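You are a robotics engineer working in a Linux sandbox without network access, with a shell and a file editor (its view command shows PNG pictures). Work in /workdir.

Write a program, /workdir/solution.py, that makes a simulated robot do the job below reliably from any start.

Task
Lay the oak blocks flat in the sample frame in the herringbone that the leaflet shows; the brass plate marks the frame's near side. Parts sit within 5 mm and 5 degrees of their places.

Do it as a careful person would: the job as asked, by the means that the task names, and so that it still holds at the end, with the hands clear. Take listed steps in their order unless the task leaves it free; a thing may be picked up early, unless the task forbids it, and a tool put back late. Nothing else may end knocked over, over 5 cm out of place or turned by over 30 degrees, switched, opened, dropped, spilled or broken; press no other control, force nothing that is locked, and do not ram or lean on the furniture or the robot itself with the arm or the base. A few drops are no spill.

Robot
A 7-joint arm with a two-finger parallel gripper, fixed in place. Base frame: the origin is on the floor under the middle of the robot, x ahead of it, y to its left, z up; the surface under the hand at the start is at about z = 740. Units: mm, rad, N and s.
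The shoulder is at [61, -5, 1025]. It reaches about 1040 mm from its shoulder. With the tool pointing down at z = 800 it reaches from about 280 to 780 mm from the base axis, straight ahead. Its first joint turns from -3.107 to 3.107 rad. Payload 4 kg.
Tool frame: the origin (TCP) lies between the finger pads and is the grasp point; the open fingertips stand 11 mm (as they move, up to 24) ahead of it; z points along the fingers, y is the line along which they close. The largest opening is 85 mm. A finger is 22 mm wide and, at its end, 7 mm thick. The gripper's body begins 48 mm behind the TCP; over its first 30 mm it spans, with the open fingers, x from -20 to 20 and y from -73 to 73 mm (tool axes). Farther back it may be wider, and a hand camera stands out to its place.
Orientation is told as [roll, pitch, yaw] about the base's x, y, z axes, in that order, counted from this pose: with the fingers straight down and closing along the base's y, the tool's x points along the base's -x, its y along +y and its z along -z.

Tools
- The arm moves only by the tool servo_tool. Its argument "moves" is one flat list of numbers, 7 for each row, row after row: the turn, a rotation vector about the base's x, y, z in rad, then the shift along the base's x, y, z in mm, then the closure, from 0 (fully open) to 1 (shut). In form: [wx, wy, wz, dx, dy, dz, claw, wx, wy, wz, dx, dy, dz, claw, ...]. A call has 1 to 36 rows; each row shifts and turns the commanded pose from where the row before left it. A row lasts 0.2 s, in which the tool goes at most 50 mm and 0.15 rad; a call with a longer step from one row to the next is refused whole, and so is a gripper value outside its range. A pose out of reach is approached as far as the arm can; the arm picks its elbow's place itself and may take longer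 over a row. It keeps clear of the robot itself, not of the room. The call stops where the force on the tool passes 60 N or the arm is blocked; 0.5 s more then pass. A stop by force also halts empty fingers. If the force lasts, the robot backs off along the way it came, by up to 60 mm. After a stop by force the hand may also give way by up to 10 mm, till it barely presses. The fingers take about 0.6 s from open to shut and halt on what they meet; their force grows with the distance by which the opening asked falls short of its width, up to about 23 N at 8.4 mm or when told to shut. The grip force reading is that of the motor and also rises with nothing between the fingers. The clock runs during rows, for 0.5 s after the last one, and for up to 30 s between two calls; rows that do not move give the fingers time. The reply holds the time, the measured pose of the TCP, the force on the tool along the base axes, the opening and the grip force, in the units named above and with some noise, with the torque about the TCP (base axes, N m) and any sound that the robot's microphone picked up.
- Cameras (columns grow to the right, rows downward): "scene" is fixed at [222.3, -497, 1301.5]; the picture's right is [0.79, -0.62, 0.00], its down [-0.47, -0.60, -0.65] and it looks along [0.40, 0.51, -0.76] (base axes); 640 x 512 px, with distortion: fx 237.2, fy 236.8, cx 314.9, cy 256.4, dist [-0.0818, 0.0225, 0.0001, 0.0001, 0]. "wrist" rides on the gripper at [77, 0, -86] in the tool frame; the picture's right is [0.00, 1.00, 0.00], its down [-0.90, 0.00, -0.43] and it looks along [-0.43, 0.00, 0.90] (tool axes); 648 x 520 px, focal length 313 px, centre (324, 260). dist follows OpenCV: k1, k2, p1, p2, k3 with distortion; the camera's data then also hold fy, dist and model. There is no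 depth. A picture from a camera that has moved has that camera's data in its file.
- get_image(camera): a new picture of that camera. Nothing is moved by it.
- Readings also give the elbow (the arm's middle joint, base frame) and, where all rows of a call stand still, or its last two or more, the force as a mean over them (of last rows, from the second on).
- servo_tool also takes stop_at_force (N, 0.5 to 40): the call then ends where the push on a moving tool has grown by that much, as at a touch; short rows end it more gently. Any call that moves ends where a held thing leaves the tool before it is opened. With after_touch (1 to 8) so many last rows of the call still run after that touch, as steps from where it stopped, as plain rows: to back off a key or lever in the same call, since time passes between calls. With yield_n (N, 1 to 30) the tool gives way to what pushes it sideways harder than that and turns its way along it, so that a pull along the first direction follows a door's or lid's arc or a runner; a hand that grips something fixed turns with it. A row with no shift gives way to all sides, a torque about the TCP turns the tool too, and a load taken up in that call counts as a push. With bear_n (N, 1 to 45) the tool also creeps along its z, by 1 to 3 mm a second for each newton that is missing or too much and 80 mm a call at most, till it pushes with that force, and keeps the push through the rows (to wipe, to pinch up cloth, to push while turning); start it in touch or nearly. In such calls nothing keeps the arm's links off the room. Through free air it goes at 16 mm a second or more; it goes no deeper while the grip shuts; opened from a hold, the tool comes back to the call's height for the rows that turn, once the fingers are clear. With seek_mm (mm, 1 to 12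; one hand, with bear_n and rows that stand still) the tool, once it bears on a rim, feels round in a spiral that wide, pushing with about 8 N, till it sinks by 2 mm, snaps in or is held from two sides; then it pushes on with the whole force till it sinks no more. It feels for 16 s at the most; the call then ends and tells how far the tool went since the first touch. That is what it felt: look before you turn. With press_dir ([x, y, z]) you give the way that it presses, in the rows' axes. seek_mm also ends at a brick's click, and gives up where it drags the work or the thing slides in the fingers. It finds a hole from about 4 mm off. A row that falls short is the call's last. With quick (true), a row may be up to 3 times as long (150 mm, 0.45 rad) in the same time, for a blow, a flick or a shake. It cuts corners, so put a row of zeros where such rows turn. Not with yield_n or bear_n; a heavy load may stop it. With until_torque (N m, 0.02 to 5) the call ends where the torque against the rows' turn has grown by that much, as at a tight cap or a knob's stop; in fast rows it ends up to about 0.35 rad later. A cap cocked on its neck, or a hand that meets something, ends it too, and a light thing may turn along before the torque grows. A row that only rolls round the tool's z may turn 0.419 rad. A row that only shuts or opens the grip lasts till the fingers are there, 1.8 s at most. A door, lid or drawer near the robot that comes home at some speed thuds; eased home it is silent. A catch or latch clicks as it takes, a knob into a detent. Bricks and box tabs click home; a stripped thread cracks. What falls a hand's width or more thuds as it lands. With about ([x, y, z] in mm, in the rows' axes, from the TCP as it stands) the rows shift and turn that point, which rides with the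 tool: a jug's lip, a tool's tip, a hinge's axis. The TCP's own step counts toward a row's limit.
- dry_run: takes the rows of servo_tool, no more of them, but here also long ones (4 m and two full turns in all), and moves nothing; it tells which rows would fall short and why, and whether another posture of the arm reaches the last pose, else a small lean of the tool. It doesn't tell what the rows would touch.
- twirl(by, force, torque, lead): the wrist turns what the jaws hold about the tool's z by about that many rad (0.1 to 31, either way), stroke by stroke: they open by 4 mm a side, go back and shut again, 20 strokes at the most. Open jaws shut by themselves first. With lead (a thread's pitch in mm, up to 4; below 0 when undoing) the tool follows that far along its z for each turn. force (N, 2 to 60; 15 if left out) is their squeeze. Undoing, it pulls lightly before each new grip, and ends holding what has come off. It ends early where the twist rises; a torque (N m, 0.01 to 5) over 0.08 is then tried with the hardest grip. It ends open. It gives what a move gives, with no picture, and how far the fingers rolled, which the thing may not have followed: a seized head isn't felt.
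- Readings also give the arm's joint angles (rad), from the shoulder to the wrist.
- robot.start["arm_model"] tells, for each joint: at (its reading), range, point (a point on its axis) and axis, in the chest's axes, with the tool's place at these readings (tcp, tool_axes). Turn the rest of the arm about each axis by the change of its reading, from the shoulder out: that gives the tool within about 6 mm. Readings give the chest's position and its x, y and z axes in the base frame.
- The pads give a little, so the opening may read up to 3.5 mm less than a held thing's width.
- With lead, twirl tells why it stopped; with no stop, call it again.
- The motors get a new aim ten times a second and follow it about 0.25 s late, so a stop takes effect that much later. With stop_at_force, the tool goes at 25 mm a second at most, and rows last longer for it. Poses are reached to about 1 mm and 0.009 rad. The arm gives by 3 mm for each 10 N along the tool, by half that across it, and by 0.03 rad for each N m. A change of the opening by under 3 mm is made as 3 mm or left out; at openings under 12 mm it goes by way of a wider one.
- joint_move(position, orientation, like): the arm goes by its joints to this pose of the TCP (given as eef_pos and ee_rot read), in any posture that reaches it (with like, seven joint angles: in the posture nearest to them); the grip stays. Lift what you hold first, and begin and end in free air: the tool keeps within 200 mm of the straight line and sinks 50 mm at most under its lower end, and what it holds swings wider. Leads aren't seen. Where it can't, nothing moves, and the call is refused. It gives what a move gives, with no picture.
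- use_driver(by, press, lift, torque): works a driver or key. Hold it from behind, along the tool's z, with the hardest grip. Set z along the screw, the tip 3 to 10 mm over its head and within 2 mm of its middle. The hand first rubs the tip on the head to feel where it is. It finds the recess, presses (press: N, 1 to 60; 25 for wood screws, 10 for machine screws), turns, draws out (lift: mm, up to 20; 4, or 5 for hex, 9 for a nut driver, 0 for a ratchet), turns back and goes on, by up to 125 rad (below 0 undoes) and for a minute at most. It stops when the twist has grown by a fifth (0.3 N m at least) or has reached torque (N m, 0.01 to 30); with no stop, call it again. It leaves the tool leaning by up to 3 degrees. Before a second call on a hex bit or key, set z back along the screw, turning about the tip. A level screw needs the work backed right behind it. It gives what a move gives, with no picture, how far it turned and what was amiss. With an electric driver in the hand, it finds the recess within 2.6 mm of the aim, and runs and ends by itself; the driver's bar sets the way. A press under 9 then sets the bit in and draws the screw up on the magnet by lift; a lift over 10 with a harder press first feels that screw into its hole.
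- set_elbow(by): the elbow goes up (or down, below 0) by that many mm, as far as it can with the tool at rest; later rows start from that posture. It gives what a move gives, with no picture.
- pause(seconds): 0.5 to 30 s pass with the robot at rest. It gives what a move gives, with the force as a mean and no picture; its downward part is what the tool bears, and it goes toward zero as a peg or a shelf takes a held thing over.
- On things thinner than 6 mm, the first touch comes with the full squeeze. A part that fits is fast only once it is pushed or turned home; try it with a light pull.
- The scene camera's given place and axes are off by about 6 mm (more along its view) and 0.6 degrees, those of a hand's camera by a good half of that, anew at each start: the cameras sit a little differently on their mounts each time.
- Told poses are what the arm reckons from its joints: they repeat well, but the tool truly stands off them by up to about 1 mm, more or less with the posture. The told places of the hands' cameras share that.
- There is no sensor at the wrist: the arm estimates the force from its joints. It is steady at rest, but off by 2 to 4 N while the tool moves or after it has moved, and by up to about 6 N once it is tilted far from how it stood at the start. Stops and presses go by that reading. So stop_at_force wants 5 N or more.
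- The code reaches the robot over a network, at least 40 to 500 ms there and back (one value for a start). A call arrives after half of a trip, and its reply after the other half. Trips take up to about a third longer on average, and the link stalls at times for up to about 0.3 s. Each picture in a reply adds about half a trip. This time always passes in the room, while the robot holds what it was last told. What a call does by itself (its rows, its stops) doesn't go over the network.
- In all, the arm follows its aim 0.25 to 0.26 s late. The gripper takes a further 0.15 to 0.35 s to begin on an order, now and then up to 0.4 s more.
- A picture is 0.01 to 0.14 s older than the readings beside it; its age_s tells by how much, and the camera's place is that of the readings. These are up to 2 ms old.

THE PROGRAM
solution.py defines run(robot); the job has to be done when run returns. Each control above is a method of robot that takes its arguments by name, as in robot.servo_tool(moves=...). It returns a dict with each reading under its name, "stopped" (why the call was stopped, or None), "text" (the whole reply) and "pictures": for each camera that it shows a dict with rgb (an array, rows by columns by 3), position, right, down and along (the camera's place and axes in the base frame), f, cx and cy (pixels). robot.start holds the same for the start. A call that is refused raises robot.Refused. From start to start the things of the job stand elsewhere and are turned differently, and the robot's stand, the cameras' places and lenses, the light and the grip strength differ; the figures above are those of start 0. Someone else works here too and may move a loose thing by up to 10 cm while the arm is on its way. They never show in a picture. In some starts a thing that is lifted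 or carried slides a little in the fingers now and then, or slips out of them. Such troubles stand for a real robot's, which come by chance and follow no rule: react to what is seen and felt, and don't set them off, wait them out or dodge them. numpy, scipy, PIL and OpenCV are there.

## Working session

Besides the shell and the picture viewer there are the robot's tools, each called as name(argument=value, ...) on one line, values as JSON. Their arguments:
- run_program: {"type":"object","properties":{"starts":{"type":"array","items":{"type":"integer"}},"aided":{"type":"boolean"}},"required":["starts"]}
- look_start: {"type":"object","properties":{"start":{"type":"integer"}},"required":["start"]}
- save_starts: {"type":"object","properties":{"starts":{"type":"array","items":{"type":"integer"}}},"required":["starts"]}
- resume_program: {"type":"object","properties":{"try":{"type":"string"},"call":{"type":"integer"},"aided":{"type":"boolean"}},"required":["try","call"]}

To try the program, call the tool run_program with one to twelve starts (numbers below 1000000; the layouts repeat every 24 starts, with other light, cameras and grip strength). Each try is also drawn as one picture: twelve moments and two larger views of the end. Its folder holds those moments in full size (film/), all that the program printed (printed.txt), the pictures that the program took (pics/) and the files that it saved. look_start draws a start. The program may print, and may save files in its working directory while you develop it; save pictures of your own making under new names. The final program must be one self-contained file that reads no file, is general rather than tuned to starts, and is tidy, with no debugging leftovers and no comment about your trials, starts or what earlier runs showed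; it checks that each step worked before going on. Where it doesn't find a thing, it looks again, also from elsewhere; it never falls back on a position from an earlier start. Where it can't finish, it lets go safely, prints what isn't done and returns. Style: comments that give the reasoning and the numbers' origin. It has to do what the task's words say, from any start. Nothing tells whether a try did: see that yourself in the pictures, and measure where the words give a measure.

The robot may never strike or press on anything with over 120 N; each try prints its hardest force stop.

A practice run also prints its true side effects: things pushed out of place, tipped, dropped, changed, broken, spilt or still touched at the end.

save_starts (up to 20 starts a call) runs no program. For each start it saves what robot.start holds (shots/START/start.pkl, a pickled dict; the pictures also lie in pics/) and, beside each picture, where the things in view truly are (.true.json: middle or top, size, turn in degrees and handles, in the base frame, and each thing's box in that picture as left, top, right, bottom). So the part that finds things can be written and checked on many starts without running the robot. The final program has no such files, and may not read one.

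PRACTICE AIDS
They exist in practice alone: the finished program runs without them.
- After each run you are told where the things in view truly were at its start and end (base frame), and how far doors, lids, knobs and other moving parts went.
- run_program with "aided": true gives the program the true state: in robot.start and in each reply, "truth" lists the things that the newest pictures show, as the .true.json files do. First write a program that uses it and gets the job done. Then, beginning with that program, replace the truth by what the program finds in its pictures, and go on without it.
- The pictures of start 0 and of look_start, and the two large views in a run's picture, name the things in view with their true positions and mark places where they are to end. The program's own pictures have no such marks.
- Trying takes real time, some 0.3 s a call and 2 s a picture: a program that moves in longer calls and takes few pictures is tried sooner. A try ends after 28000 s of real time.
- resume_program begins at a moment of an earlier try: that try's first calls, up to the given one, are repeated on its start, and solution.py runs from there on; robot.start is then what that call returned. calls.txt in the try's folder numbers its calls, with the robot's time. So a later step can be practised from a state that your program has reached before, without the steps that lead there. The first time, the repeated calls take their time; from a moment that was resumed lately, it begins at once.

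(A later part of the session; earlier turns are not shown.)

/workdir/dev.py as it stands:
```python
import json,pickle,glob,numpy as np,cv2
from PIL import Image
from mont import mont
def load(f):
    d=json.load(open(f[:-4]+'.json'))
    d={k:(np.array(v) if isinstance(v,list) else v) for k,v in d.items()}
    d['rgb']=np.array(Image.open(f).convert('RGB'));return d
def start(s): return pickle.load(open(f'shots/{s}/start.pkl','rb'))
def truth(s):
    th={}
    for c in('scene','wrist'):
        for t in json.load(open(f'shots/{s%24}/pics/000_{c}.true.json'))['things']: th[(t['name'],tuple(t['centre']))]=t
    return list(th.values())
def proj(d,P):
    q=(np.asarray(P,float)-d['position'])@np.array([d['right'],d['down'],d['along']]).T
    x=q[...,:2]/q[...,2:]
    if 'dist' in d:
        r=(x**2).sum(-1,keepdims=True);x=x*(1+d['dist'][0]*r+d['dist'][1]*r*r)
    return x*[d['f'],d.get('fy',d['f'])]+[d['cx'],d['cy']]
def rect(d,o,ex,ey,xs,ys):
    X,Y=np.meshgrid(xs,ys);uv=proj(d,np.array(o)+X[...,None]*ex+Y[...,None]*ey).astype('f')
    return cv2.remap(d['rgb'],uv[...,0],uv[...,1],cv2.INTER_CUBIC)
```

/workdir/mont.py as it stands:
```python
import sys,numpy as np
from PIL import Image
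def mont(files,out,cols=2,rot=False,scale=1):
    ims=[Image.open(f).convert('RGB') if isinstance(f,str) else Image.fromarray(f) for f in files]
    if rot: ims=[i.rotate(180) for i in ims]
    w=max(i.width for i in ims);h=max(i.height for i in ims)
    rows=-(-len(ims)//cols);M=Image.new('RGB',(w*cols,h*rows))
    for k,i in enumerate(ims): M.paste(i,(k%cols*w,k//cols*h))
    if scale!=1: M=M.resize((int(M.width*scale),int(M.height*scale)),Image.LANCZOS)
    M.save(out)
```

```bash
cd /workdir; cat > t.py <<'E'
from dev import *
d=load('runs/005_start14/pics/005_wrist.png')
src=np.float32([[647-u,519-v] for u,v in((53,496),(608,497),(532,157),(127,157))])
H=cv2.getPerspectiveTransform(src,np.float32([[0,297],[420,297],[420,0],[0,0]]))
T=cv2.warpPerspective(d['rgb'],H,(420,297))
K=np.array([[d['f'],0,d['cx']],[0,d['f'],d['cy']],[0,0,1]])
ok,rv,tv=cv2.solvePnP(np.float32([[0,297,0],[420,297,0],[420,0,0],[0,0,0]]),src,K,None)
Rc=np.array([d['right'],d['down'],d['along']])
for p in ([0,297,0],[420,297,0],[420,0,0],[0,0,0]): print((d['position']+Rc.T@(cv2.Rodrigues(rv)[0]@p+tv[:,0])).round(1))
g=cv2.GaussianBlur(T.mean(2),(0,0),8)
U,V=np.meshgrid(np.arange(8,420,16),np.arange(8,297,20));t=g[V,U].ravel();t=(t-t.mean())/t.std()
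U=U.ravel()-210.;V=297.-V.ravel()
from scipy.optimize import minimize
ims=[T]
for s in range(24):
    d=start(s)['pictures']['scene'];G=cv2.GaussianBlur(d['rgb'].mean(2).astype('f'),(0,0),2)
    def sc(P):
        ey=np.stack([np.cos(P[:,2]),np.sin(P[:,2]),0*P[:,2]],1);ex=np.stack([ey[:,1],-ey[:,0],ey[:,2]],1)
        up=ey*.47+[0,0,.883];X=np.c_[P[:,:2],742+0*P[:,0]][:,None]+U[:,None]*ex[:,None]+V[:,None]*up[:,None]
        uv=proj(d,X).astype('f');v=cv2.remap(G,uv[...,0],uv[...,1],cv2.INTER_LINEAR);v-=v.mean(1,keepdims=True)
        return (v@t)/len(t)/(v.std(1)+3)
    best=(-1,)
    for a in np.radians(np.arange(-30,31,10)):
        X,Y=np.meshgrid(np.arange(600,1100,12),np.arange(-400,400,12));P=np.c_[X.ravel(),Y.ravel(),a+0*X.ravel()];v=sc(P)
        if v.max()>best[0]: best=(v.max(),P[v.argmax()])
    p=best[1]
    for k in range(6):
        P=p+np.random.randn(600,3)*[10,10,.08]*.6**k;P[0]=p;v=sc(P);p=P[v.argmax()]
    ey=np.array([np.cos(p[2]),np.sin(p[2]),0]);ex=np.array([ey[1],-ey[0],0])
    B=np.array([b['centre'] for b in truth(s) if 'block' in b['name']])-[*p[:2],0];Fc=np.array([b['centre'] for b in truth(s) if 'frame' in b['name']])[0]-[*p[:2],0]
    inn=abs(B@ex)<230
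    print(s,round(v.max(),2),p[:2].round(),np.degrees(p[2]).round(),'lat',(B@ex).min().round(),(B@ex).max().round(),'dep',(B@ey).min().round(),(B@ey).max().round(),(B@ey)[inn].max().round(),'frame',(Fc@ex).round(),(Fc@ey).round())
    ims.append(rect(d,[*p[:2],742],ex,ey*.47+[0,0,.883],np.arange(60,220,.8),np.arange(125,5,-.8)))
mont(ims[1:],'pics/b.png',6)
a=Image.new('RGB',(1620,600));a.paste(Image.open('pics/b.png'),(0,0));a.paste(Image.fromarray(T),(1200,0));a.save('pics/a.png')
E
python t.py
```

```text
[754.  289.5 745.2]
[ 795.4 -128.5  746. ]
[ 943.5 -113.3 1003. ]
[ 902.1  304.7 1002.2]
0 0.76 [788.  59.] 3.0 lat -235.0 474.0 dep -436.0 10.0 -106.0 frame 121.0 -203.0
1 0.77 [864.  20.] -3.0 lat -305.0 452.0 dep -391.0 -112.0 -113.0 frame 91.0 -391.0
2 0.41 [825.  63.] -7.0 lat -296.0 524.0 dep -450.0 -111.0 -126.0 frame 122.0 -389.0
3 0.77 [840. -36.] 2.0 lat -514.0 197.0 dep -421.0 -28.0 -82.0 frame -91.0 -224.0
4 0.75 [921.  49.] -5.0 lat -368.0 388.0 dep -501.0 -81.0 -81.0 frame -27.0 -249.0
5 0.74 [863.  77.] -5.0 lat -388.0 358.0 dep -494.0 -11.0 -72.0 frame -20.0 -217.0
6 0.76 [858.  22.] 15.0 lat -515.0 337.0 dep -434.0 32.0 -99.0 frame -81.0 -222.0
7 0.78 [839.  41.] 1.0 lat -357.0 453.0 dep -391.0 -58.0 -58.0 frame 22.0 -348.0
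8 0.77 [856. -12.] -2.0 lat -409.0 426.0 dep -458.0 -63.0 -109.0 frame -30.0 -354.0
9 0.74 [809. 118.] -7.0 lat -414.0 343.0 dep -462.0 14.0 -93.0 frame 49.0 -246.0
10 0.78 [859. 114.] -2.0 lat -405.0 425.0 dep -408.0 -66.0 -149.0 frame -61.0 -355.0
11 0.76 [781. -57.] 3.0 lat -414.0 420.0 dep -453.0 -63.0 -63.0 frame -17.0 -222.0
12 0.75 [769. -44.] 0.0 lat -489.0 407.0 dep -364.0 -21.0 -90.0 frame -44.0 -270.0
13 0.75 [825. 110.] -0.0 lat -360.0 474.0 dep -340.0 -65.0 -96.0 frame 85.0 -329.0
14 0.76 [794. 101.] 6.0 lat -450.0 342.0 dep -376.0 54.0 -134.0 frame -79.0 -292.0
15 0.75 [823. 120.] -2.0 lat -287.0 518.0 dep -500.0 -89.0 -89.0 frame 81.0 -261.0
16 0.76 [766.  36.] 1.0 lat -344.0 386.0 dep -436.0 -58.0 -58.0 frame -28.0 -200.0
17 0.73 [813. 139.] -5.0 lat -282.0 465.0 dep -455.0 25.0 -61.0 frame 118.0 -218.0
18 0.48 [772. 133.] -4.0 lat -376.0 482.0 dep -339.0 -49.0 -107.0 frame 47.0 -260.0
19 0.77 [769.  26.] 4.0 lat -431.0 256.0 dep -434.0 -94.0 -94.0 frame -74.0 -362.0
20 0.76 [852.  76.] 8.0 lat -388.0 362.0 dep -498.0 -23.0 -118.0 frame -3.0 -239.0
21 0.77 [783. 102.] 3.0 lat -312.0 522.0 dep -399.0 -109.0 -116.0 frame 97.0 -322.0
22 0.76 [761. 107.] -6.0 lat -291.0 514.0 dep -454.0 -51.0 -191.0 frame 65.0 -147.0
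23 0.76 [972. 159.] -4.0 lat -275.0 554.0 dep -442.0 -164.0 -208.0 frame 204.0 -238.0
```

View /workdir/pics/a.png

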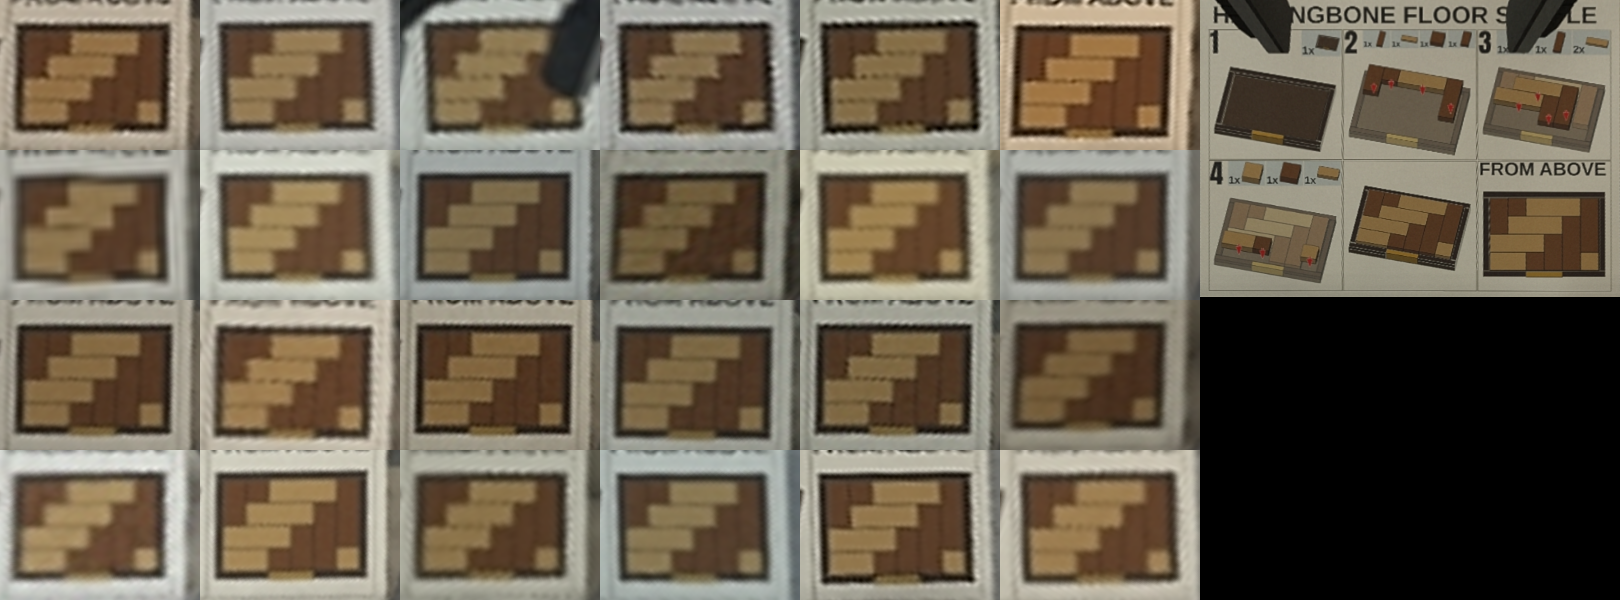

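```bash
cd /workdir; cat > aided.py <<'E'
import numpy as np, pickle
from scipy.spatial.transform import Rotation as Rot
UP=np.array([0,0,1.])
def rz(a): return Rot.from_rotvec([0,0,a]).as_matrix()
def rot(v): return Rot.from_rotvec(v).as_matrix()
def rotvec(R): return Rot.from_matrix(R).as_rotvec()
def wrap(a,p=2*np.pi): return (a+p/2)%p-p/2
S=np.array([60,0,1025.])
def split(p,R):
    ax=np.cross(UP,R[:,2]);s=np.linalg.norm(ax);lean=ax*(np.arctan2(s,R[2,2])/max(s,1e-9))
    F=rot(-lean)@R;w=p+309.5*R[:,2]-S
    return lean,wrap(np.arctan2(F[1,0],F[0,0])-np.arctan2(w[1],w[0])+np.pi)
def join(p,lean,t):
    L=rot(lean);w=p+309.5*L[:,2]-S
    return L@rz(t+np.arctan2(w[1],w[0])-np.pi)
PAT=[('smoked',0,2,1,2,-1.5,1.5),('smoked',1,3,1,1,-1.3,1.5),('pale',2,3,3,1,-1,1.5),('smoked',5,1,1,3,1,1.5),
('pale',1,2,3,1,-1.3,1.2),('smoked',4,0,1,3,.7,-.5),('pale',0,1,3,1,-1.5,1),('smoked',3,0,1,2,.3,-.5),('pale',0,0,2,1,-1.7,-.5),('smoked',2,0,1,1,-.7,-.5),('pale',5,0,1,1,1.3,-.5)]
def run(robot):
    st={'p':np.array(robot.start['eef_pos']),'R':Rot.from_euler('xyz',robot.start['ee_rot']).as_matrix(),'r':robot.start,'w':85}
    known=[dict(t) for t in robot.start['truth']]
    data=[]
    def track(r,tag):
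        for nm in set(t['name'] for t in r['truth']):
            new=[t for t in r['truth'] if t['name']==nm];old=[k for k in known if k['name']==nm]
            if len(new)>len(old): known.extend(dict(t) for t in new if all(t['centre']!=k['centre'] for k in old));continue
            from scipy.optimize import linear_sum_assignment as lsa
            D=np.array([[np.linalg.norm(np.subtract(a['centre'],b['centre']))**.5 for b in old] for a in new])
            for i,j in zip(*lsa(D)):
                if D[i,j]>1.3 and old[j] is not st.get('held'): print('  MOVED',tag,r.get('time'),nm,old[j]['centre'],old[j]['yaw'],'->',new[i]['centre'],new[i]['yaw'],new[i]['tilt'],'tcp',st['r']['eef_pos'])
                old[j].update(new[i])
        h=st.get('held')
        if h is not None and 'eef_pos' in r:
            R=Rot.from_euler('xyz',r['ee_rot']).as_matrix()
            print('   ',tag,r['time'],((np.array(h['centre'])-r['eef_pos'])@R).round(1),round(wrap(h['yaw']-np.degrees(r['ee_rot'][2]),90),1),h['tilt'],r['width'],r['eef_pos'][2],(r['stopped'] or '')[:70],[l for l in r['text'].split('\n') if 'sound' in l or 'heard' in l])
    def go(p,R=None,w=None,step=45,hold=1,tag='',**k):
        p=np.array(p,float);R=st['R'] if R is None else R;w=st['w'] if w is None else w;st['w']=w;c=1-w/85
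        l0,t0=split(st['p'],st['R']);l1,t1=split(p,R);q=st['r']['joint angles'][6];t0=q+wrap(t0-q)
        n=1
        while True:
            P=[st['p']+(p-st['p'])*s for s in np.linspace(0,1,n+1)];Rs=[join(x,l0+(l1-l0)*s,t0+(t1-t0)*s) for x,s in zip(P,np.linspace(0,1,n+1))]
            rows=np.array([[*rotvec(Rs[i+1]@Rs[i].T),*(P[i+1]-P[i]),c] for i in range(n)])
            if np.linalg.norm(rows[:,:3],axis=1).max()<.14 and np.linalg.norm(rows[:,3:6],axis=1).max()<=step: break
            n+=1
        rows=np.vstack([rows]+[[0,0,0,0,0,0,c]]*hold)
        for i in range(0,len(rows),36):
            r=robot.servo_tool(moves=rows[i:i+36].ravel().tolist(),**k);st['r']=r
            if r['stopped']: break
        st['p']=p;st['R']=R
        track(r,tag)
        if r['stopped']:
            if not k: print('STOP',tag,r['text'][:400].replace('\n','|'),r['stopped'])
            st['p']=np.array(r['eef_pos']);st['R']=Rot.from_euler('xyz',r['ee_rot']).as_matrix()
        elif np.linalg.norm(p-r['eef_pos'])>3: print('SHORT',tag,p,r['text'].replace('\n','|'))
        return r
    def look(tag,cam='wrist'):
        r=robot.get_image(camera=cam);track(r,tag)
        data.append(dict(tag=tag,pic=r['pictures'][cam],reply={k:v for k,v in st['r'].items() if k not in('pictures','truth')},truth=[dict(k) for k in known],held=dict(st['held']) if st.get('held') else None))
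    def reach(p,R):
        d=np.array(p)-S;ax=np.cross(d,UP);ax/=np.linalg.norm(ax)
        for a in np.arange(0,1,.005):
            Q=rot(ax*a)@R
            if np.linalg.norm(d+309.5*Q[:,2])<722: return Q
    side=1 if st['r']['joint angles'][6]<0 else -1
    for sd,y,ln in ((side,200,.3),(side,100,.1),(side,0,0),(-side,0,0),(-side,100,.1),(-side,200,.3)):
        go([540,sd*y,1080],rz(sd*np.pi/2)@rot([0,-ln,0]),85,tag='survey');look('survey')
    fr=[k for k in known if 'frame' in k['name']][0]
    for t,z in ((side*1.9,900),(0,870),(-side*1.9,850)):
        p=np.array([*fr['centre'][:2],z]);R=join(p,np.zeros(3),t);p=p+R[:,0]*20
        go(p,reach(p,R),tag='cal');look('cal')
    used=[]
    for col,c0,r0,nx,ny,ox,oy in PAT:
        nm={1:'square',2:'short',3:'long'}[nx*ny]+' '+col+' oak block'
        cand=[k for k in known if k['name']==nm and not any(k is u for u in used)]
        b=min(cand,key=lambda k:np.hypot(*(k['centre']-S)[:2]));used.append(b)
        print(nm,b['centre'])
        ok=False
        for _ in range(3):
            c=np.array(b['centre'])
            if np.hypot(*(c-S)[:2])>735: break
            R=min((rz(np.radians(b['yaw'])+k*np.pi) for k in (0,1)),key=lambda R:abs(abs(split(c,R)[1])-1.55) if abs(split(c,R)[1])<2.7 else 9)
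            go([*c[:2],850],reach([*c[:2],850],R),62,tag='over');go([*c[:2],815],reach([*c[:2],815],R),tag='hover');look('hover')
            if list(c)==b['centre']: ok=True;break
            go([*c[:2],850])
        if not ok: print('skip');continue
        go([*c[:2],775.6],reach([*c[:2],775],R),54,step=12,tag='down')
        st['held']=b;go(st['p'],w=0,hold=0,tag='grip')
        r=go([*c[:2],850],reach([*c[:2],850],R),step=20,tag='lift');look('lift')
        F=rz(np.radians(fr['yaw']));t=fr['centre']+F@[40*(c0+nx/2)-120+ox,40*(r0+ny/2)-80+oy,0]
        R=min((F@rz((np.pi/2 if col=='smoked' else 0)+k*np.pi) for k in (0,1)),key=lambda R:abs(split(t,R)[1]))
        if r['width']>30: r=go([*t[:2],850],reach([*t[:2],850],R),step=35,tag='carry')
        if r['width']>30: r=go([*t[:2],820],reach([*t[:2],820],R),step=12,tag='lower')
        look('slot')
        if r['width']>30:
            off=(np.array(b['centre'])-r['eef_pos'])@R
            if abs(off[0])>1.2: t=t-R[:,0]*off[0];go([*t[:2],820])
            r=go([*t[:2],792],step=2,stop_at_force=6,tag='insert');look('in')
        go(st['p'],w=45,hold=0,tag='open');st['held']=None
        go([*st['p'][:2],850],reach([*st['p'][:2],850],R),tag='up');look('laid')
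        print('  =>',((np.array(b['centre'])-t)@F).round(1),round(wrap(b['yaw']-fr['yaw'],90)),b['tilt'])
    pickle.dump(data,open('data.pkl','wb'))
E
cp aided.py solution.py
```

```text
(no output)
```

run_program(starts=[1,2,16,19], aided=true)

```text
start 1: the program ran to its end; ended at 236 s after 170 calls; force stops 0; side effects: none; picture: runs/007_start1/film.png
truly, at the start (base frame, mm): sample frame middle [469.0, -53.0, 755.0], turned -38.0 degrees; short smoked oak block middle [459.0, -275.0, 750.0], turned -172.0 degrees; square smoked oak block middle [633.0, -290.0, 750.0], turned 152.0 degrees; long pale oak block middle [572.0, 324.0, 750.0], turned -153.0 degrees; long smoked oak block middle [500.0, 199.0, 750.0], turned 1.0 degrees; long pale oak block middle [670.0, -407.0, 750.0], turned -106.0 degrees; long smoked oak block middle [739.0, -269.0, 750.0], turned 144.0 degrees; long pale oak block middle [695.0, 155.0, 750.0], turned -3.0 degrees; short smoked oak block middle [704.0, 333.0, 750.0], turned -43.0 degrees; short pale oak block middle [470.0, -414.0, 750.0], turned -82.0 degrees; square smoked oak block middle [744.0, -135.0, 750.0], turned 31.0 degrees; square pale oak block middle [704.0, 10.0, 750.0], turned 127.0 degrees
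truly, at the end (base frame, mm): sample frame middle [469.0, -53.0, 755.0], turned -38.0 degrees; short smoked oak block middle [400.0, -152.0, 767.0], turned -129.0 degrees; square smoked oak block middle [459.0, 33.0, 768.0], turned -129.0 degrees; long pale oak block middle [521.0, -19.0, 768.0], turned 141.0 degrees; long smoked oak block middle [561.0, -99.0, 772.0], turned 51.0 degrees; long pale oak block middle [410.0, -30.0, 768.0], turned -37.0 degrees; long smoked oak block middle [695.0, -220.0, 750.0], turned 147.0 degrees; long pale oak block middle [694.0, 151.0, 750.0], turned -6.0 degrees; short smoked oak block middle [460.0, -96.0, 768.0], turned 52.0 degrees; short pale oak block middle [370.0, -50.0, 768.0], turned -39.0 degrees; square smoked oak block middle [411.0, -85.0, 783.0], turned 66.0 degrees; square pale oak block middle [510.0, -162.0, 768.0], turned 142.0 degrees
33.0, 768.0] -129.0 0 tcp [457.2, -97.9, 801.8]
  MOVED insert 175.2 short smoked oak block [402.0, -149.0, 768.0] -128.0 -> [400.0, -152.0, 767.0] -128.0 29 tcp [457.2, -97.9, 801.8]
    insert 175.2 [ -2.4   0.2 -25.8] -0.0 1 39.3 801.8 stopped in row 12: the force on the tool changed by as much as was ask []
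    open 176.5 [ -4.3  -0.1 -30. ] -0.0 6 45.2 802.0  []
  => [-2.3  3.8 17. ] 0 6
short pale oak block [470.0, -414.0, 750.0]
    grip 187.2 [ -0.3  -0.3 -25.8] -0.1 0 39.3 775.8  []
    lift 188.9 [ -0.1  -0.4 -25.2] -0.1 0 39.3 850.2  []
    carry 192.2 [ -0.1  -0.3 -26.2] 0.0 0 39.3 850.2  []
    lower 193.7 [ -0.1  -0.2 -26.2] 0.0 0 39.3 820.2  []
  MOVED insert 196.6 long pale oak block [408.0, -31.0, 772.0] -38.0 -> [409.0, -31.0, 768.0] -38.0 0 tcp [368.7, -50.0, 806.2]
  MOVED insert 196.6 short smoked oak block [459.0, -95.0, 772.0] 52.0 -> [460.0, -96.0, 768.0] 52.0 0 tcp [368.7, -50.0, 806.2]
    insert 196.6 [ -0.4  -0.2 -26.2] 0.0 0 39.3 806.2 stopped in row 10: the force on the tool changed by as much as was ask []
    open 198.1 [ -1.6  -2.1 -38.1] -1.0 0 45.2 806.1  []
  => [ 1.8  1.9 13. ] -1 0
square smoked oak block [744.0, -135.0, 750.0]
    grip 207.3 [ -0.5  -0.1 -26.2] -0.1 0 39.5 776.2  []
    lift 209.0 [ -0.6  -0.3 -26. ] -0.1 0 39.5 850.0  []
    carry 212.4 [ -0.4  -3.3 -67.3] 13.9 90 26.0 850.3 stopped in row 11: the held thing left the tool; the commanded pose is []
STOP carry time: 212.4|eef_pos: [413.4, -87.6, 850.3]|ee_rot: [-0.003, 0.002, -2.232]|contact_force: [1.0, 0.3, 0.0]|torque: [-0.26, 0.1, -0.08]|width: 26.0|grasp_force: 1.4|joint angles: [-0.941, 0.665, -1.014, 2.037, 0.75, 0.871, 0.405]|elbow: [203.9, -210.8, 1358.9]|joints allow a turn about the tool's z of: [5.411, -3.142]|chest position: [0.1, 0.0, 1025.0]|chest axes: [[1.0, 0.0, 0.0], [0.0, 1.0, 0.0],  stopped in row 11: the held thing left the tool; the commanded pose is now the measured one
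    open 214.1 [ -0.2  -3.3 -67.3] 13.9 90 45.5 850.3  []
  => [-5.3 -0.4 28. ] 14 90
square pale oak block [704.0, 10.0, 750.0]
    grip 223.9 [ -0.1  -0.1 -25.8] 0.1 0 39.5 775.8  []
    lift 225.6 [  0.5  -0.5 -25.2] 0.1 0 39.5 849.2  []
    carry 228.4 [ -0.3  -0.5 -26. ] -0.1 1 39.5 850.0  []
    lower 230.0 [  0.6  -0.2 -25.4] -0.1 1 39.5 819.4  []
    insert 233.3 [  0.5  -0.1 -25.8] -0.1 0 39.5 801.8 stopped in row 12: the force on the tool changed by as much as was ask []
    open 234.9 [  1.3   0.6 -33.9] -0.1 0 45.2 801.9  []
  => [-1.9 -0.2 13. ] 0 0

start 2: the program ran to its end; ended at 260 s after 184 calls; force stops 0; side effects: none; picture: runs/007_start2/film.png
truly, at the start (base frame, mm): sample frame middle [424.0, -9.0, 755.0], turned 17.0 degrees; short smoked oak block middle [544.0, -254.0, 750.0], turned 177.0 degrees; square smoked oak block middle [661.0, -343.0, 750.0], turned -22.0 degrees; long pale oak block middle [537.0, 398.0, 750.0], turned 158.0 degrees; long smoked oak block middle [535.0, 258.0, 750.0], turned -1.0 degrees; long pale oak block middle [443.0, -253.0, 750.0], turned 83.0 degrees; long smoked oak block middle [565.0, -432.0, 750.0], turned 54.0 degrees; long pale oak block middle [442.0, 188.0, 750.0], turned -173.0 degrees; short smoked oak block middle [405.0, 323.0, 750.0], turned 93.0 degrees; short pale oak block middle [645.0, -203.0, 750.0], turned -27.0 degrees; square smoked oak block middle [684.0, -43.0, 750.0], turned -71.0 degrees; square pale oak block middle [685.0, 300.0, 750.0], turned 49.0 degrees
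truly, at the end (base frame, mm): sample frame middle [424.0, -9.0, 755.0], turned 17.0 degrees; short smoked oak block middle [455.0, -40.0, 776.0], turned 107.0 degrees; square smoked oak block middle [422.0, -72.0, 768.0], turned -73.0 degrees; long pale oak block middle [372.0, -46.0, 768.0], turned -163.0 degrees; long smoked oak block middle [514.0, 41.0, 768.0], turned -73.0 degrees; long pale oak block middle [397.0, 4.0, 768.0], turned -163.0 degrees; long smoked oak block middle [487.0, -8.0, 768.0], turned 107.0 degrees; long pale oak block middle [425.0, 55.0, 768.0], turned -163.0 degrees; short smoked oak block middle [316.0, 0.0, 768.0], turned -73.0 degrees; short pale oak block middle [364.0, -89.0, 774.0], turned 17.0 degrees; square smoked oak block middle [348.0, 32.0, 768.0], turned -73.0 degrees; square pale oak block middle [538.0, -37.0, 776.0], turned 17.0 degrees; leaflet middle [890.0, 67.0, 873.0], turned -96.0 degrees
25.7] 0.1 0 39.3 849.7  []
    lower 171.1 [ -0.5   0.7 -25.6] 0.0 0 39.3 819.6  []
    insert 174.6 [ -0.6   0.5 -25.3] 0.0 0 39.3 800.3 stopped in row 12: the force on the tool changed by as much as was ask []
    open 176.1 [ -1.3   0.2 -32.5] 0.0 0 45.6 800.5  []
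  => [ 1.  -1.2 13. ] 0 0
short smoked oak block [544.0, -254.0, 750.0]
    grip 185.0 [ -0.5   0.4 -25.9] -0.3 0 39.3 775.9  []
    lift 186.7 [ -0.3   0.4 -26.6] -0.3 0 39.3 850.6  []
    carry 190.0 [  0.2  -1.  -26. ] 0.0 0 39.3 850.0  []
    lower 191.5 [  0.1  -0.9 -25.7] 0.0 0 39.3 819.7  []
    insert 193.9 [  0.3  -1.3 -25.8] 0.0 0 39.3 811.8 stopped in row 7: the force on the tool changed by as much as was aske []
    open 195.4 [  1.5   1.3 -31.6] 0.0 17 45.1 811.6  []
  => [-1.9  1.4 25. ] 0 17
short pale oak block [645.0, -203.0, 750.0]
    grip 203.9 [  0.3  -0.4 -25.9] -0.3 0 39.3 775.9  []
    lift 205.6 [ -0.2   0.4 -26.2] -0.2 0 39.3 850.2  []
    carry 208.5 [ -0.3   0.7 -25.6] -0.1 0 39.3 849.6  []
    lower 210.0 [ -0.4   0.2 -25.4] 0.0 0 39.3 819.4  []
    insert 213.2 [  0.1   0.1 -25.6] 0.0 0 39.3 801.6 stopped in row 11: the force on the tool changed by as much as was ask []
    open 214.8 [  0.1   0.1 -27.6] 0.0 5 45.1 801.6  []
  => [ 0.6  0.6 19. ] 0 5
square smoked oak block [661.0, -343.0, 750.0]
    grip 224.3 [  0.1   0.  -26. ] -0.2 0 39.3 776.0  []
    lift 226.0 [  0.7  -0.1 -26.1] -0.2 0 39.3 850.1  []
    carry 229.4 [ -0.1  -0.8 -26.3] -0.2 0 39.3 850.3  []
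    lower 230.9 [  0.3  -1.5 -25.6] -0.2 0 39.3 819.6  []
  MOVED insert 233.4 short smoked oak block [453.0, -41.0, 780.0] 107.0 -> [455.0, -41.0, 776.0] 106.0 32 tcp [421.5, -72.9, 809.7]
    insert 233.4 [  0.7  -0.7 -25.7] -0.2 0 39.3 809.7 stopped in row 8: the force on the tool changed by as much as was aske []
    open 235.2 [  0.3   0.2 -30.6] -0.2 7 45.1 809.6  []
  => [ 0.4  0.8 24. ] 0 7
square pale oak block [685.0, 300.0, 750.0]
    grip 246.3 [  0.6   0.  -25.3] -0.8 0 39.7 775.3  []
    lift 248.0 [  0.9   0.2 -25.2] -0.8 0 39.7 850.2  []
    carry 251.4 [  1.    0.5 -25.7] -1.1 0 39.7 849.7  []
    lower 253.0 [  0.1  -0.1 -25.5] -0.2 0 39.7 819.5  []
    insert 256.4 [  0.7   0.5 -25.9] -0.2 0 39.7 802.9 stopped in row 12: the force on the tool changed by as much as was ask []
  MOVED open 257.9 square smoked oak block [422.0, -72.0, 779.0] -73.0 -> [422.0, -72.0, 768.0] -73.0 0 tcp [540.3, -37.9, 802.8]
    open 257.9 [  2.   -1.7 -26.8] -0.2 2 45.1 802.8  []
  => [-0.5  0.4 21. ] 0 2

start 16: the program ran to its end; ended at 224 s after 180 calls; force stops 0; side effects: none; picture: runs/007_start16/film.png
truly, at the start (base frame, mm): sample frame middle [565.0, 59.0, 755.0], turned -89.0 degrees; short smoked oak block middle [417.0, -341.0, 750.0], turned 79.0 degrees; square smoked oak block middle [333.0, -132.0, 750.0], turned -111.0 degrees; long pale oak block middle [396.0, 356.0, 750.0], turned 125.0 degrees; long smoked oak block middle [626.0, 377.0, 750.0], turned -112.0 degrees; long pale oak block middle [637.0, -353.0, 750.0], turned -40.0 degrees; long smoked oak block middle [490.0, -135.0, 750.0], turned -12.0 degrees; long pale oak block middle [576.0, 248.0, 750.0], turned 11.0 degrees; short smoked oak block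 middle [704.0, 168.0, 750.0], turned 92.0 degrees; short pale oak block middle [401.0, 24.0, 750.0], turned -171.0 degrees; square smoked oak block middle [562.0, -243.0, 750.0], turned 28.0 degrees; square pale oak block middle [633.0, -144.0, 750.0], turned -15.0 degrees
truly, at the end (base frame, mm): sample frame middle [565.0, 59.0, 755.0], turned -89.0 degrees; short smoked oak block middle [601.0, 160.0, 768.0], turned -179.0 degrees; long pale oak block middle [625.0, 41.0, 768.0], turned 91.0 degrees; long smoked oak block middle [546.0, -1.0, 777.0], turned -179.0 degrees; long pale oak block middle [541.0, 117.0, 777.0], turned 92.0 degrees; long smoked oak block middle [589.0, -41.0, 768.0], turned 1.0 degrees; long pale oak block middle [580.0, 80.0, 768.0], turned 92.0 degrees; short smoked oak block middle [609.0, 44.0, 795.0], turned 18.0 degrees; short pale oak block middle [500.0, 138.0, 780.0], turned -88.0 degrees; square smoked oak block middle [503.0, 78.0, 776.0], turned 1.0 degrees; square pale oak block middle [509.0, -43.0, 773.0], turned -89.0 degrees; leaflet middle [852.0, 36.0, 873.0], turned -89.0 degrees
.2 813.2 stopped in row 7: the force on the tool changed by as much as was aske []
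    open 159.1 [  3.1  -4.5 -36.1] 0.9 34 44.8 813.1  []
  => [ 3.1 -4.  22. ] 1 34
short smoked oak block [704.0, 168.0, 750.0]
    grip 165.9 [ -0.2  -0.5 -25. ] 0.0 0 39.2 775.0  []
    lift 167.5 [  0.4  -0.  -25.2] 0.0 0 39.2 849.2  []
    carry 169.9 [-31.2  38.2 -53.6] 1.0 141 0.0 850.4 stopped in row 10: the held thing left the tool; the commanded pose is []
STOP carry time: 169.9|eef_pos: [565.5, 67.6, 850.4]|ee_rot: [0.0, 0.006, -2.758]|contact_force: [0.9, 0.2, 0.9]|torque: [-0.11, 0.35, 0.16]|width: 0.0|grasp_force: 18.0|joint angles: [0.059, 0.677, -0.113, 1.564, 0.089, 0.901, 0.18]|elbow: [322.9, 10.0, 1353.0]|joints allow a turn about the tool's z of: [4.189, -3.665]|chest position: [0.3, -0.2, 1024.9]|chest axes: [[1.0, 0.0001, 0.0], [-0.0001, 1.0, 0.0], stopped in row 10: the held thing left the tool; the commanded pose is now the measured one
    open 171.4 [-31.   38.1 -55.9] -4.0 152 45.5 850.8  []
  => [-4.5 84.2 40. ] 17 152
short pale oak block [401.0, 24.0, 750.0]
    grip 178.6 [  0.   -0.2 -25.4] 0.1 0 39.2 775.4  []
    lift 180.2 [  0.3  -0.4 -25.2] 0.1 0 39.2 850.2  []
    carry 183.2 [ -0.4  -0.2 -25.6] 0.1 0 39.2 849.6  []
    lower 184.6 [  0.2  -0.3 -24.8] 0.2 0 39.2 819.8  []
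    insert 186.8 [ -0.7  -0.7 -24.8] 0.2 1 39.2 810.8 stopped in row 8: the force on the tool changed by as much as was aske []
    open 188.0 [  1.6  -4.  -30.9] 1.1 16 45.5 810.9  []
  => [ 1.6 -3.1 25. ] 1 16
square smoked oak block [562.0, -243.0, 750.0]
    grip 196.0 [  0.4  -0.3 -25.6] -0.3 0 39.5 775.6  []
    lift 197.5 [  0.   -0.  -25.8] -0.3 0 39.5 849.8  []
    carry 200.4 [ -0.3  -0.3 -26.1] -0.3 0 39.5 850.1  []
    lower 201.7 [  0.2   0.  -26. ] -0.3 0 39.5 820.0  []
    insert 203.3 [ -0.2  -0.1 -26. ] -0.3 0 39.5 817.0 stopped in row 4: the force on the tool changed by as much as was aske []
    open 204.8 [  1.8   0.8 -41. ] -0.3 30 45.5 817.0  []
  => [ 0.6 -1.2 21. ] 0 30
square pale oak block [633.0, -144.0, 750.0]
    grip 212.2 [ -0.3   0.5 -25.3] -0.0 0 39.5 775.3  []
    lift 213.8 [ -0.3   0.2 -25.8] -0.0 0 39.5 849.8  []
    carry 216.6 [ -0.9  -0.1 -24.8] 0.1 0 39.5 849.8  []
    lower 218.0 [ -1.    0.3 -25.6] 0.1 0 39.5 819.6  []
    insert 221.1 [ -1.3   0.6 -25.6] -0.1 0 39.5 801.6 stopped in row 12: the force on the tool changed by as much as was ask []
    open 222.7 [ -0.6  -2.7 -27.8] -0.1 8 45.5 800.8  []
  => [-0.3  2.7 18. ] 0 8

start 19: the program ran to its end; ended at 231 s after 183 calls; force stops 0; side effects: none; picture: runs/007_start19/film.png
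truly, at the start (base frame, mm): sample frame middle [402.0, 72.0, 755.0], turned 162.0 degrees; short smoked oak block middle [559.0, -150.0, 750.0], turned 119.0 degrees; square smoked oak block middle [344.0, -113.0, 750.0], turned -150.0 degrees; long pale oak block middle [602.0, 446.0, 750.0], turned 18.0 degrees; long smoked oak block middle [522.0, 339.0, 750.0], turned -1.0 degrees; long pale oak block middle [547.0, -248.0, 750.0], turned 15.0 degrees; long smoked oak block middle [658.0, 50.0, 750.0], turned 74.0 degrees; long pale oak block middle [450.0, 267.0, 750.0], turned -169.0 degrees; short smoked oak block middle [442.0, 430.0, 750.0], turned -179.0 degrees; short pale oak block middle [688.0, -141.0, 750.0], turned 178.0 degrees; square smoked oak block middle [636.0, -67.0, 750.0], turned -95.0 degrees; square pale oak block middle [614.0, 162.0, 750.0], turned -14.0 degrees
truly, at the end (base frame, mm): sample frame middle [402.0, 72.0, 755.0], turned 162.0 degrees; short smoked oak block middle [535.0, -58.0, 760.0], turned -108.0 degrees; square smoked oak block middle [443.0, -5.0, 768.0], turned -108.0 degrees; long pale oak block middle [465.0, 71.0, 768.0], turned -18.0 degrees; long smoked oak block middle [301.0, 83.0, 768.0], turned 72.0 degrees; long pale oak block middle [416.0, 45.0, 768.0], turned -18.0 degrees; long smoked oak block middle [351.0, 108.0, 768.0], turned 72.0 degrees; long pale oak block middle [366.0, 19.0, 768.0], turned 162.0 degrees; short smoked oak block middle [394.0, 115.0, 768.0], turned -108.0 degrees; short pale oak block middle [497.0, 103.0, 768.0], turned 162.0 degrees; square smoked oak block middle [440.0, 122.0, 772.0], turned 72.0 degrees; square pale oak block middle [326.0, 160.0, 768.0],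 turned -18.0 degrees
 -2.2   0.6 -25.6] 0.3 0 39.2 819.6  []
    insert 150.8 [ -1.   -0.1 -24.8] 0.3 0 39.2 800.8 stopped in row 12: the force on the tool changed by as much as was ask []
    open 152.0 [ -2.   -0.4 -32.7] 0.3 0 44.8 800.7  []
  => [-0.4 -0.5 13. ] 0 0
short smoked oak block [442.0, 430.0, 750.0]
    grip 160.1 [  0.1   0.1 -25.6] -0.0 0 39.5 775.6  []
    lift 161.6 [  0.    0.4 -25.4] -0.0 0 39.5 850.4  []
    carry 164.7 [  0.5  -0.  -25.9] 0.1 0 39.5 849.9  []
    lower 166.1 [  0.3  -0.8 -25.7] 0.1 0 39.5 819.7  []
     167.1 [  0.9   0.2 -25.9] 0.1 0 39.5 819.9  []
  MOVED insert 170.1 long smoked oak block [352.0, 108.0, 768.0] 72.0 -> [350.0, 108.0, 768.0] 72.0 0 tcp [394.7, 117.3, 800.8]
    insert 170.1 [  0.1   0.5 -22.8] 0.1 0 39.2 800.8 stopped in row 12: the force on the tool changed by as much as was ask []
    open 171.1 [  1.6  -0.1 -28.9] 0.1 6 45.5 800.9  []
  => [ 0.9  2.4 17. ] 0 6
short pale oak block [688.0, -141.0, 750.0]
    grip 179.8 [ -0.4   0.3 -26. ] -0.1 0 39.2 776.0  []
    lift 181.4 [ -0.2   0.8 -25.7] -0.1 0 39.2 849.7  []
    carry 184.0 [ -0.6   0.2 -26. ] 0.0 0 39.2 850.0  []
    lower 185.4 [ -0.5   0.1 -25.6] 0.0 0 39.2 819.6  []
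    insert 188.3 [ -0.2  -0.1 -26.3] 0.0 0 39.2 802.3 stopped in row 11: the force on the tool changed by as much as was ask []
    open 189.9 [  1.1   2.4 -34.3] 0.0 0 45.5 802.3  []
  => [ 1.9  2.  13. ] 0 0
square smoked oak block [636.0, -67.0, 750.0]
    grip 198.3 [ -0.6  -0.5 -25.7] -0.0 0 39.5 775.7  []
    lift 199.9 [  0.2  -0.5 -25.8] -0.0 0 39.5 849.8  []
    carry 205.4 [ -0.    0.  -25.2] -0.1 1 39.5 850.2  []
    lower 206.8 [  0.5   0.1 -25.2] -0.1 0 39.5 820.2  []
  MOVED insert 209.7 short smoked oak block [394.0, 116.0, 772.0] -108.0 -> [394.0, 115.0, 768.0] -108.0 0 tcp [441.3, 124.9, 802.7]
    insert 209.7 [  0.9  -0.1 -25.7] -0.1 0 39.5 802.7 stopped in row 12: the force on the tool changed by as much as was ask []
    open 211.0 [  3.1  -0.4 -30.7] -0.1 15 45.5 802.7  []
  => [ 0.   1.2 17. ] 0 15
square pale oak block [614.0, 162.0, 750.0]
    grip 219.5 [ -0.4   0.2 -25.3] -0.1 0 39.2 775.3  []
    lift 221.1 [ -0.3   0.3 -24.9] -0.1 0 39.2 849.9  []
    carry 223.8 [ -0.2  -0.2 -24.7] 0.1 0 39.2 849.7  []
    lower 225.2 [ -0.3   0.5 -24.7] 0.1 0 39.2 819.7  []
    insert 228.2 [ -0.1   0.3 -25.4] 0.1 0 39.2 801.4 stopped in row 11: the force on the tool changed by as much as was ask []
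    open 229.4 [ -2.3   0.7 -33.4] 0.1 0 45.5 801.4  []
  => [-1.8  0.3 13. ] 0 0
```

```bash
cd /workdir; for s in 1 2 16 19; do echo == $s; grep -E "MOVED (over|hover|down|grip|lift|carry|survey|cal|lower)|frame|left the|SHORT|skip" runs/007_start$s/printed.txt | grep -v '^STOP' | cut -c1-150; awk '/^    (grip|lower)/' runs/007_start$s/printed.txt | tr -d '[]' | awk '$1=="grip"{x=$3;z=$5} $1=="lower"{if((x-$3)^2+(z-$5)^2>2.5||$7>1)print}'; done; sed -n 1,45p runs/007_start1/printed.txt | grep -E "block|insert|=>" | cut -c1-110; python -c "
from dev import *
D=pickle.load(open('runs/007_start19/data.pkl','rb'));print([d['tag'] for d in D][-12:])
D2=pickle.load(open('runs/007_start16/data.pkl','rb'))
mont([D[i]['pic']['rgb'] for i in (0,-18,-8,-3,-1)]+[D2[-11]['pic']['rgb']],'pics/a.png',3,scale=.8)"
```

```text
== 1
    carry 39.4 [ 37.2  11.6 -79.5] 35.2 37 14.8 851.2 stopped in row 6: the held thing left the tool; the commanded pose is  []
    lift 111.9 [ -0.3   4.9 -95.6] -3.0 0 0.0 845.6 stopped in row 4: the held thing left the tool; the commanded pose is  []
  MOVED down 122.2 long smoked oak block [739.0, -269.0, 750.0] 144.0 -> [697.0, -224.0, 750.0] 145.0 0 tcp [740.0, -269.5, 779.2]
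SHORT down [ 739.  -269.   775.6] time: 122.2|eef_pos: [740.0, -269.5, 779.2]|ee_rot: [-0.016, 0.042, 2.511]|contact_force: [0.5, -0.1, 5.7]|torque: [
SHORT grip [ 739.  -269.   775.6] time: 124.3|eef_pos: [740.1, -270.7, 784.0]|ee_rot: [-0.014, 0.042, 2.515]|contact_force: [0.1, 0.1, 10.1]|mean forc
    lift 125.5 [ 68.1 -12.8 -65.4] 2.8 0 0.0 818.8 stopped in row 3: the held thing left the tool; the commanded pose is  []
  MOVED lower 170.6 short smoked oak block [408.0, -143.0, 772.0] -118.0 -> [403.0, -148.0, 769.0] -127.0 32 tcp [457.6, -96.1, 819.6]
    carry 212.4 [ -0.4  -3.3 -67.3] 13.9 90 26.0 850.3 stopped in row 11: the held thing left the tool; the commanded pose is []
    lower 77.2   0.1  -0.5 -28.8 -0.2 0 39.3 819.8  
    lower 148.0  -0.1   0.1 -25.5 0.1 3 39.5 819.5  
== 2
    lower 104.9  -0.   -0.2 -28.1 -0.3 0 39.3 820.1  
== 16
    carry 169.9 [-31.2  38.2 -53.6] 1.0 141 0.0 850.4 stopped in row 10: the held thing left the tool; the commanded pose is []
== 19
    carry 38.8 [-14.8  26.1 -90.4] 43.2 93 28.5 851.3 stopped in row 13: the held thing left the tool; the commanded pose is []
short smoked oak block [459.0, -275.0, 750.0]
  => [ 108.8 -150.    17. ] 10 37
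square smoked oak block [633.0, -290.0, 750.0]
    insert 60.4 [ -0.6  -0.3 -25.5] 0.1 0 39.3 801.5 stopped in row 12: the force on the tool changed by as mu
  => [ 0.3 -1.3 16. ] 0 11
long pale oak block [572.0, 324.0, 750.0]
    insert 80.2 [  0.1   0.  -29.3] -0.1 0 39.3 804.3 stopped in row 10: the force on the tool changed by as m
  => [ 1.  -2.7 13. ] -1 0
long smoked oak block [500.0, 199.0, 750.0]
    insert 99.8 [ -0.2   0.4 -26.2] -0.0 0 39.3 803.2 stopped in row 11: the force on the tool changed by as m
  => [-0.2 -1.1 17. ] -1 4
long pale oak block [695.0, 155.0, 750.0]
  => [ 73.  278.1  -5. ] 32 0
long smoked oak block [739.0, -269.0, 750.0]
  MOVED down 122.2 long smoked oak block [739.0, -269.0, 750.0] 144.0 -> [697.0, -224.0, 750.0] 145.0 0 tcp [7
['in', 'laid', 'hover', 'lift', 'slot', 'in', 'laid', 'hover', 'lift', 'slot', 'in', 'laid']
```

View /workdir/pics/a.png

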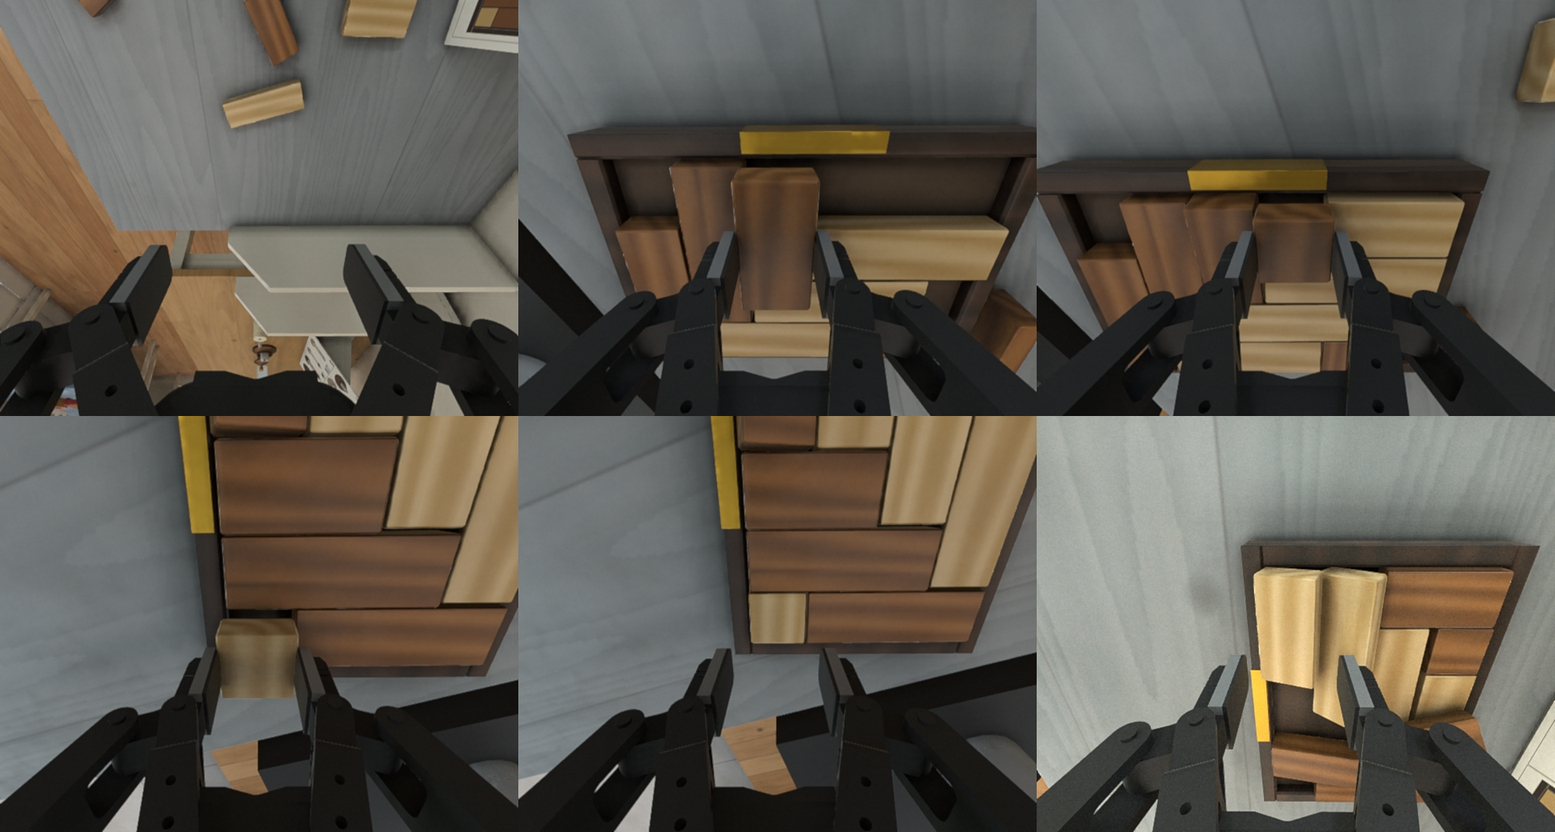

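```bash
cd /workdir; cat > solution.py <<'E'
import numpy as np, pickle
from scipy.spatial.transform import Rotation as Rot
np.set_printoptions(suppress=True)
def run(robot):
    log=open('log.txt','w')
    st={'p':np.array(robot.start['eef_pos']),'R':Rot.from_euler('xyz',robot.start['ee_rot'])}
    y=np.radians(-87); e=[0,0,y]
    C=np.array([496,150.]); ex=np.array([np.cos(y),np.sin(y)]); ey=np.array([-ex[1],ex[0]])
    def go(p,e,c=0,pic=False,step=45,hold=1,say='',**k):
        R=Rot.from_euler('xyz',e); d=np.array(p)-st['p']; w=(R*st['R'].inv()).as_rotvec()
        n=int(max(np.linalg.norm(d)/step,np.linalg.norm(w)/.14))+1
        r=robot.servo_tool(moves=[float(x) for x in (list(w/n)+list(d/n)+[c])*n+[0,0,0,0,0,0,c]*hold],**k)
        st['p']=np.array(p,float);st['R']=R
        q=np.array(r['eef_pos'])
        if say: print(say,np.round([(q[:2]-C)@ex,(q[:2]-C)@ey,q[2]],1),'err',(q-p).round(1),((np.array(r['ee_rot'])-e)*1000).round(),r['contact_force'],bool(r['stopped']),[(t['centre'],t['yaw']) for t in r['truth'] if 'frame' in t['name']] if 'wall' in say else '',file=log)
        if r['stopped']:
            st['p']=np.array(r['eef_pos']);st['R']=Rot.from_euler('xyz',r['ee_rot'])
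        if pic: robot.get_image(camera='wrist')
        return r
    F=lambda a,b,z: [*(C+a*ex+b*ey),z]
    e2=[0,0,np.radians(19-180)]
    go([566,-266,820],e2,.3)
    go([566,-266,775.5],e2,.3,step=15)
    go([566,-266,775.5],e2,1,hold=0)
    go([566,-266,810],e2,1)
    go(F(0,0,810),e,1)
    for k in range(2):
        for z in (826,822,818,814,810,806,802): go(F(k*50,0,z),e,1,step=2,say='desc',**({'stop_at_force':6} if k else {}))
    for k in range(8): go(F(50+k*.25,0,802),e,1,say='dx')
    for k in range(8): go(F(50,k*.25,802),e,1,say='dy')
    for k in range(3): go(F(50,7*.25,802),e,1,say='rest',hold=5)
    for a,b in ((0,1),(0,-1),(1,0),(-1,0)):
        go(F(a*95,b*55,794.5),e,1,step=20)
        go(F(a*108,b*68,794.5),e,1,step=.4,stop_at_force=5,say='wall',pic=True)
        go(F(a*90,b*50,794.5),e,1,say='wall back')
    go(st['p'],e,.4);go(F(0,0,850),e,.4)
    log.close()
E
```

```text
(no output)
```

run_program(starts=[14], aided=true)

```text
start 14: the program ran to its end; ended at 97 s after 56 calls; force stops 0; side effects: none; picture: runs/008_start14/film.png
truly, at the start (base frame, mm): sample frame middle [496.0, 150.0, 755.0], turned -87.0 degrees; short smoked oak block middle [449.0, -215.0, 750.0], turned -35.0 degrees; square smoked oak block middle [566.0, -266.0, 750.0], turned 19.0 degrees; long pale oak block middle [608.0, 373.0, 750.0], turned -119.0 degrees; long smoked oak block middle [385.0, 407.0, 750.0], turned 17.0 degrees; long pale oak block middle [553.0, -91.0, 750.0], turned 58.0 degrees; long smoked oak block middle [668.0, 22.0, 750.0], turned 112.0 degrees; long pale oak block middle [814.0, 428.0, 750.0], turned 108.0 degrees; short smoked oak block middle [585.0, 532.0, 750.0], turned 49.0 degrees; short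 pale oak block middle [698.0, -199.0, 750.0], turned -92.0 degrees; square smoked oak block middle [643.0, 208.0, 750.0], turned -153.0 degrees; square pale oak block middle [682.0, 507.0, 750.0], turned -53.0 degrees; leaflet middle [868.0, 89.0, 873.0], turned -84.0 degrees
truly, at the end (base frame, mm): sample frame middle [496.0, 150.0, 755.0], turned -87.0 degrees; short smoked oak block middle [449.0, -215.0, 750.0], turned -35.0 degrees; square smoked oak block middle [492.0, 241.0, 768.0], turned 93.0 degrees; long pale oak block middle [608.0, 373.0, 750.0], turned -119.0 degrees; long smoked oak block middle [385.0, 407.0, 750.0], turned 17.0 degrees; long pale oak block middle [553.0, -91.0, 750.0], turned 58.0 degrees; long smoked oak block middle [668.0, 22.0, 750.0], turned 112.0 degrees; long pale oak block middle [814.0, 428.0, 750.0], turned 108.0 degrees; short smoked oak block middle [585.0, 532.0, 750.0], turned 49.0 degrees; short pale oak block middle [698.0, -199.0, 750.0], turned -92.0 degrees; square smoked oak block middle [643.0, 208.0, 750.0], turned -153.0 degrees; square pale oak block middle [682.0, 507.0, 750.0], turned -53.0 degrees; leaflet middle [868.0, 89.0, 873.0], turned -84.0 degrees
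```

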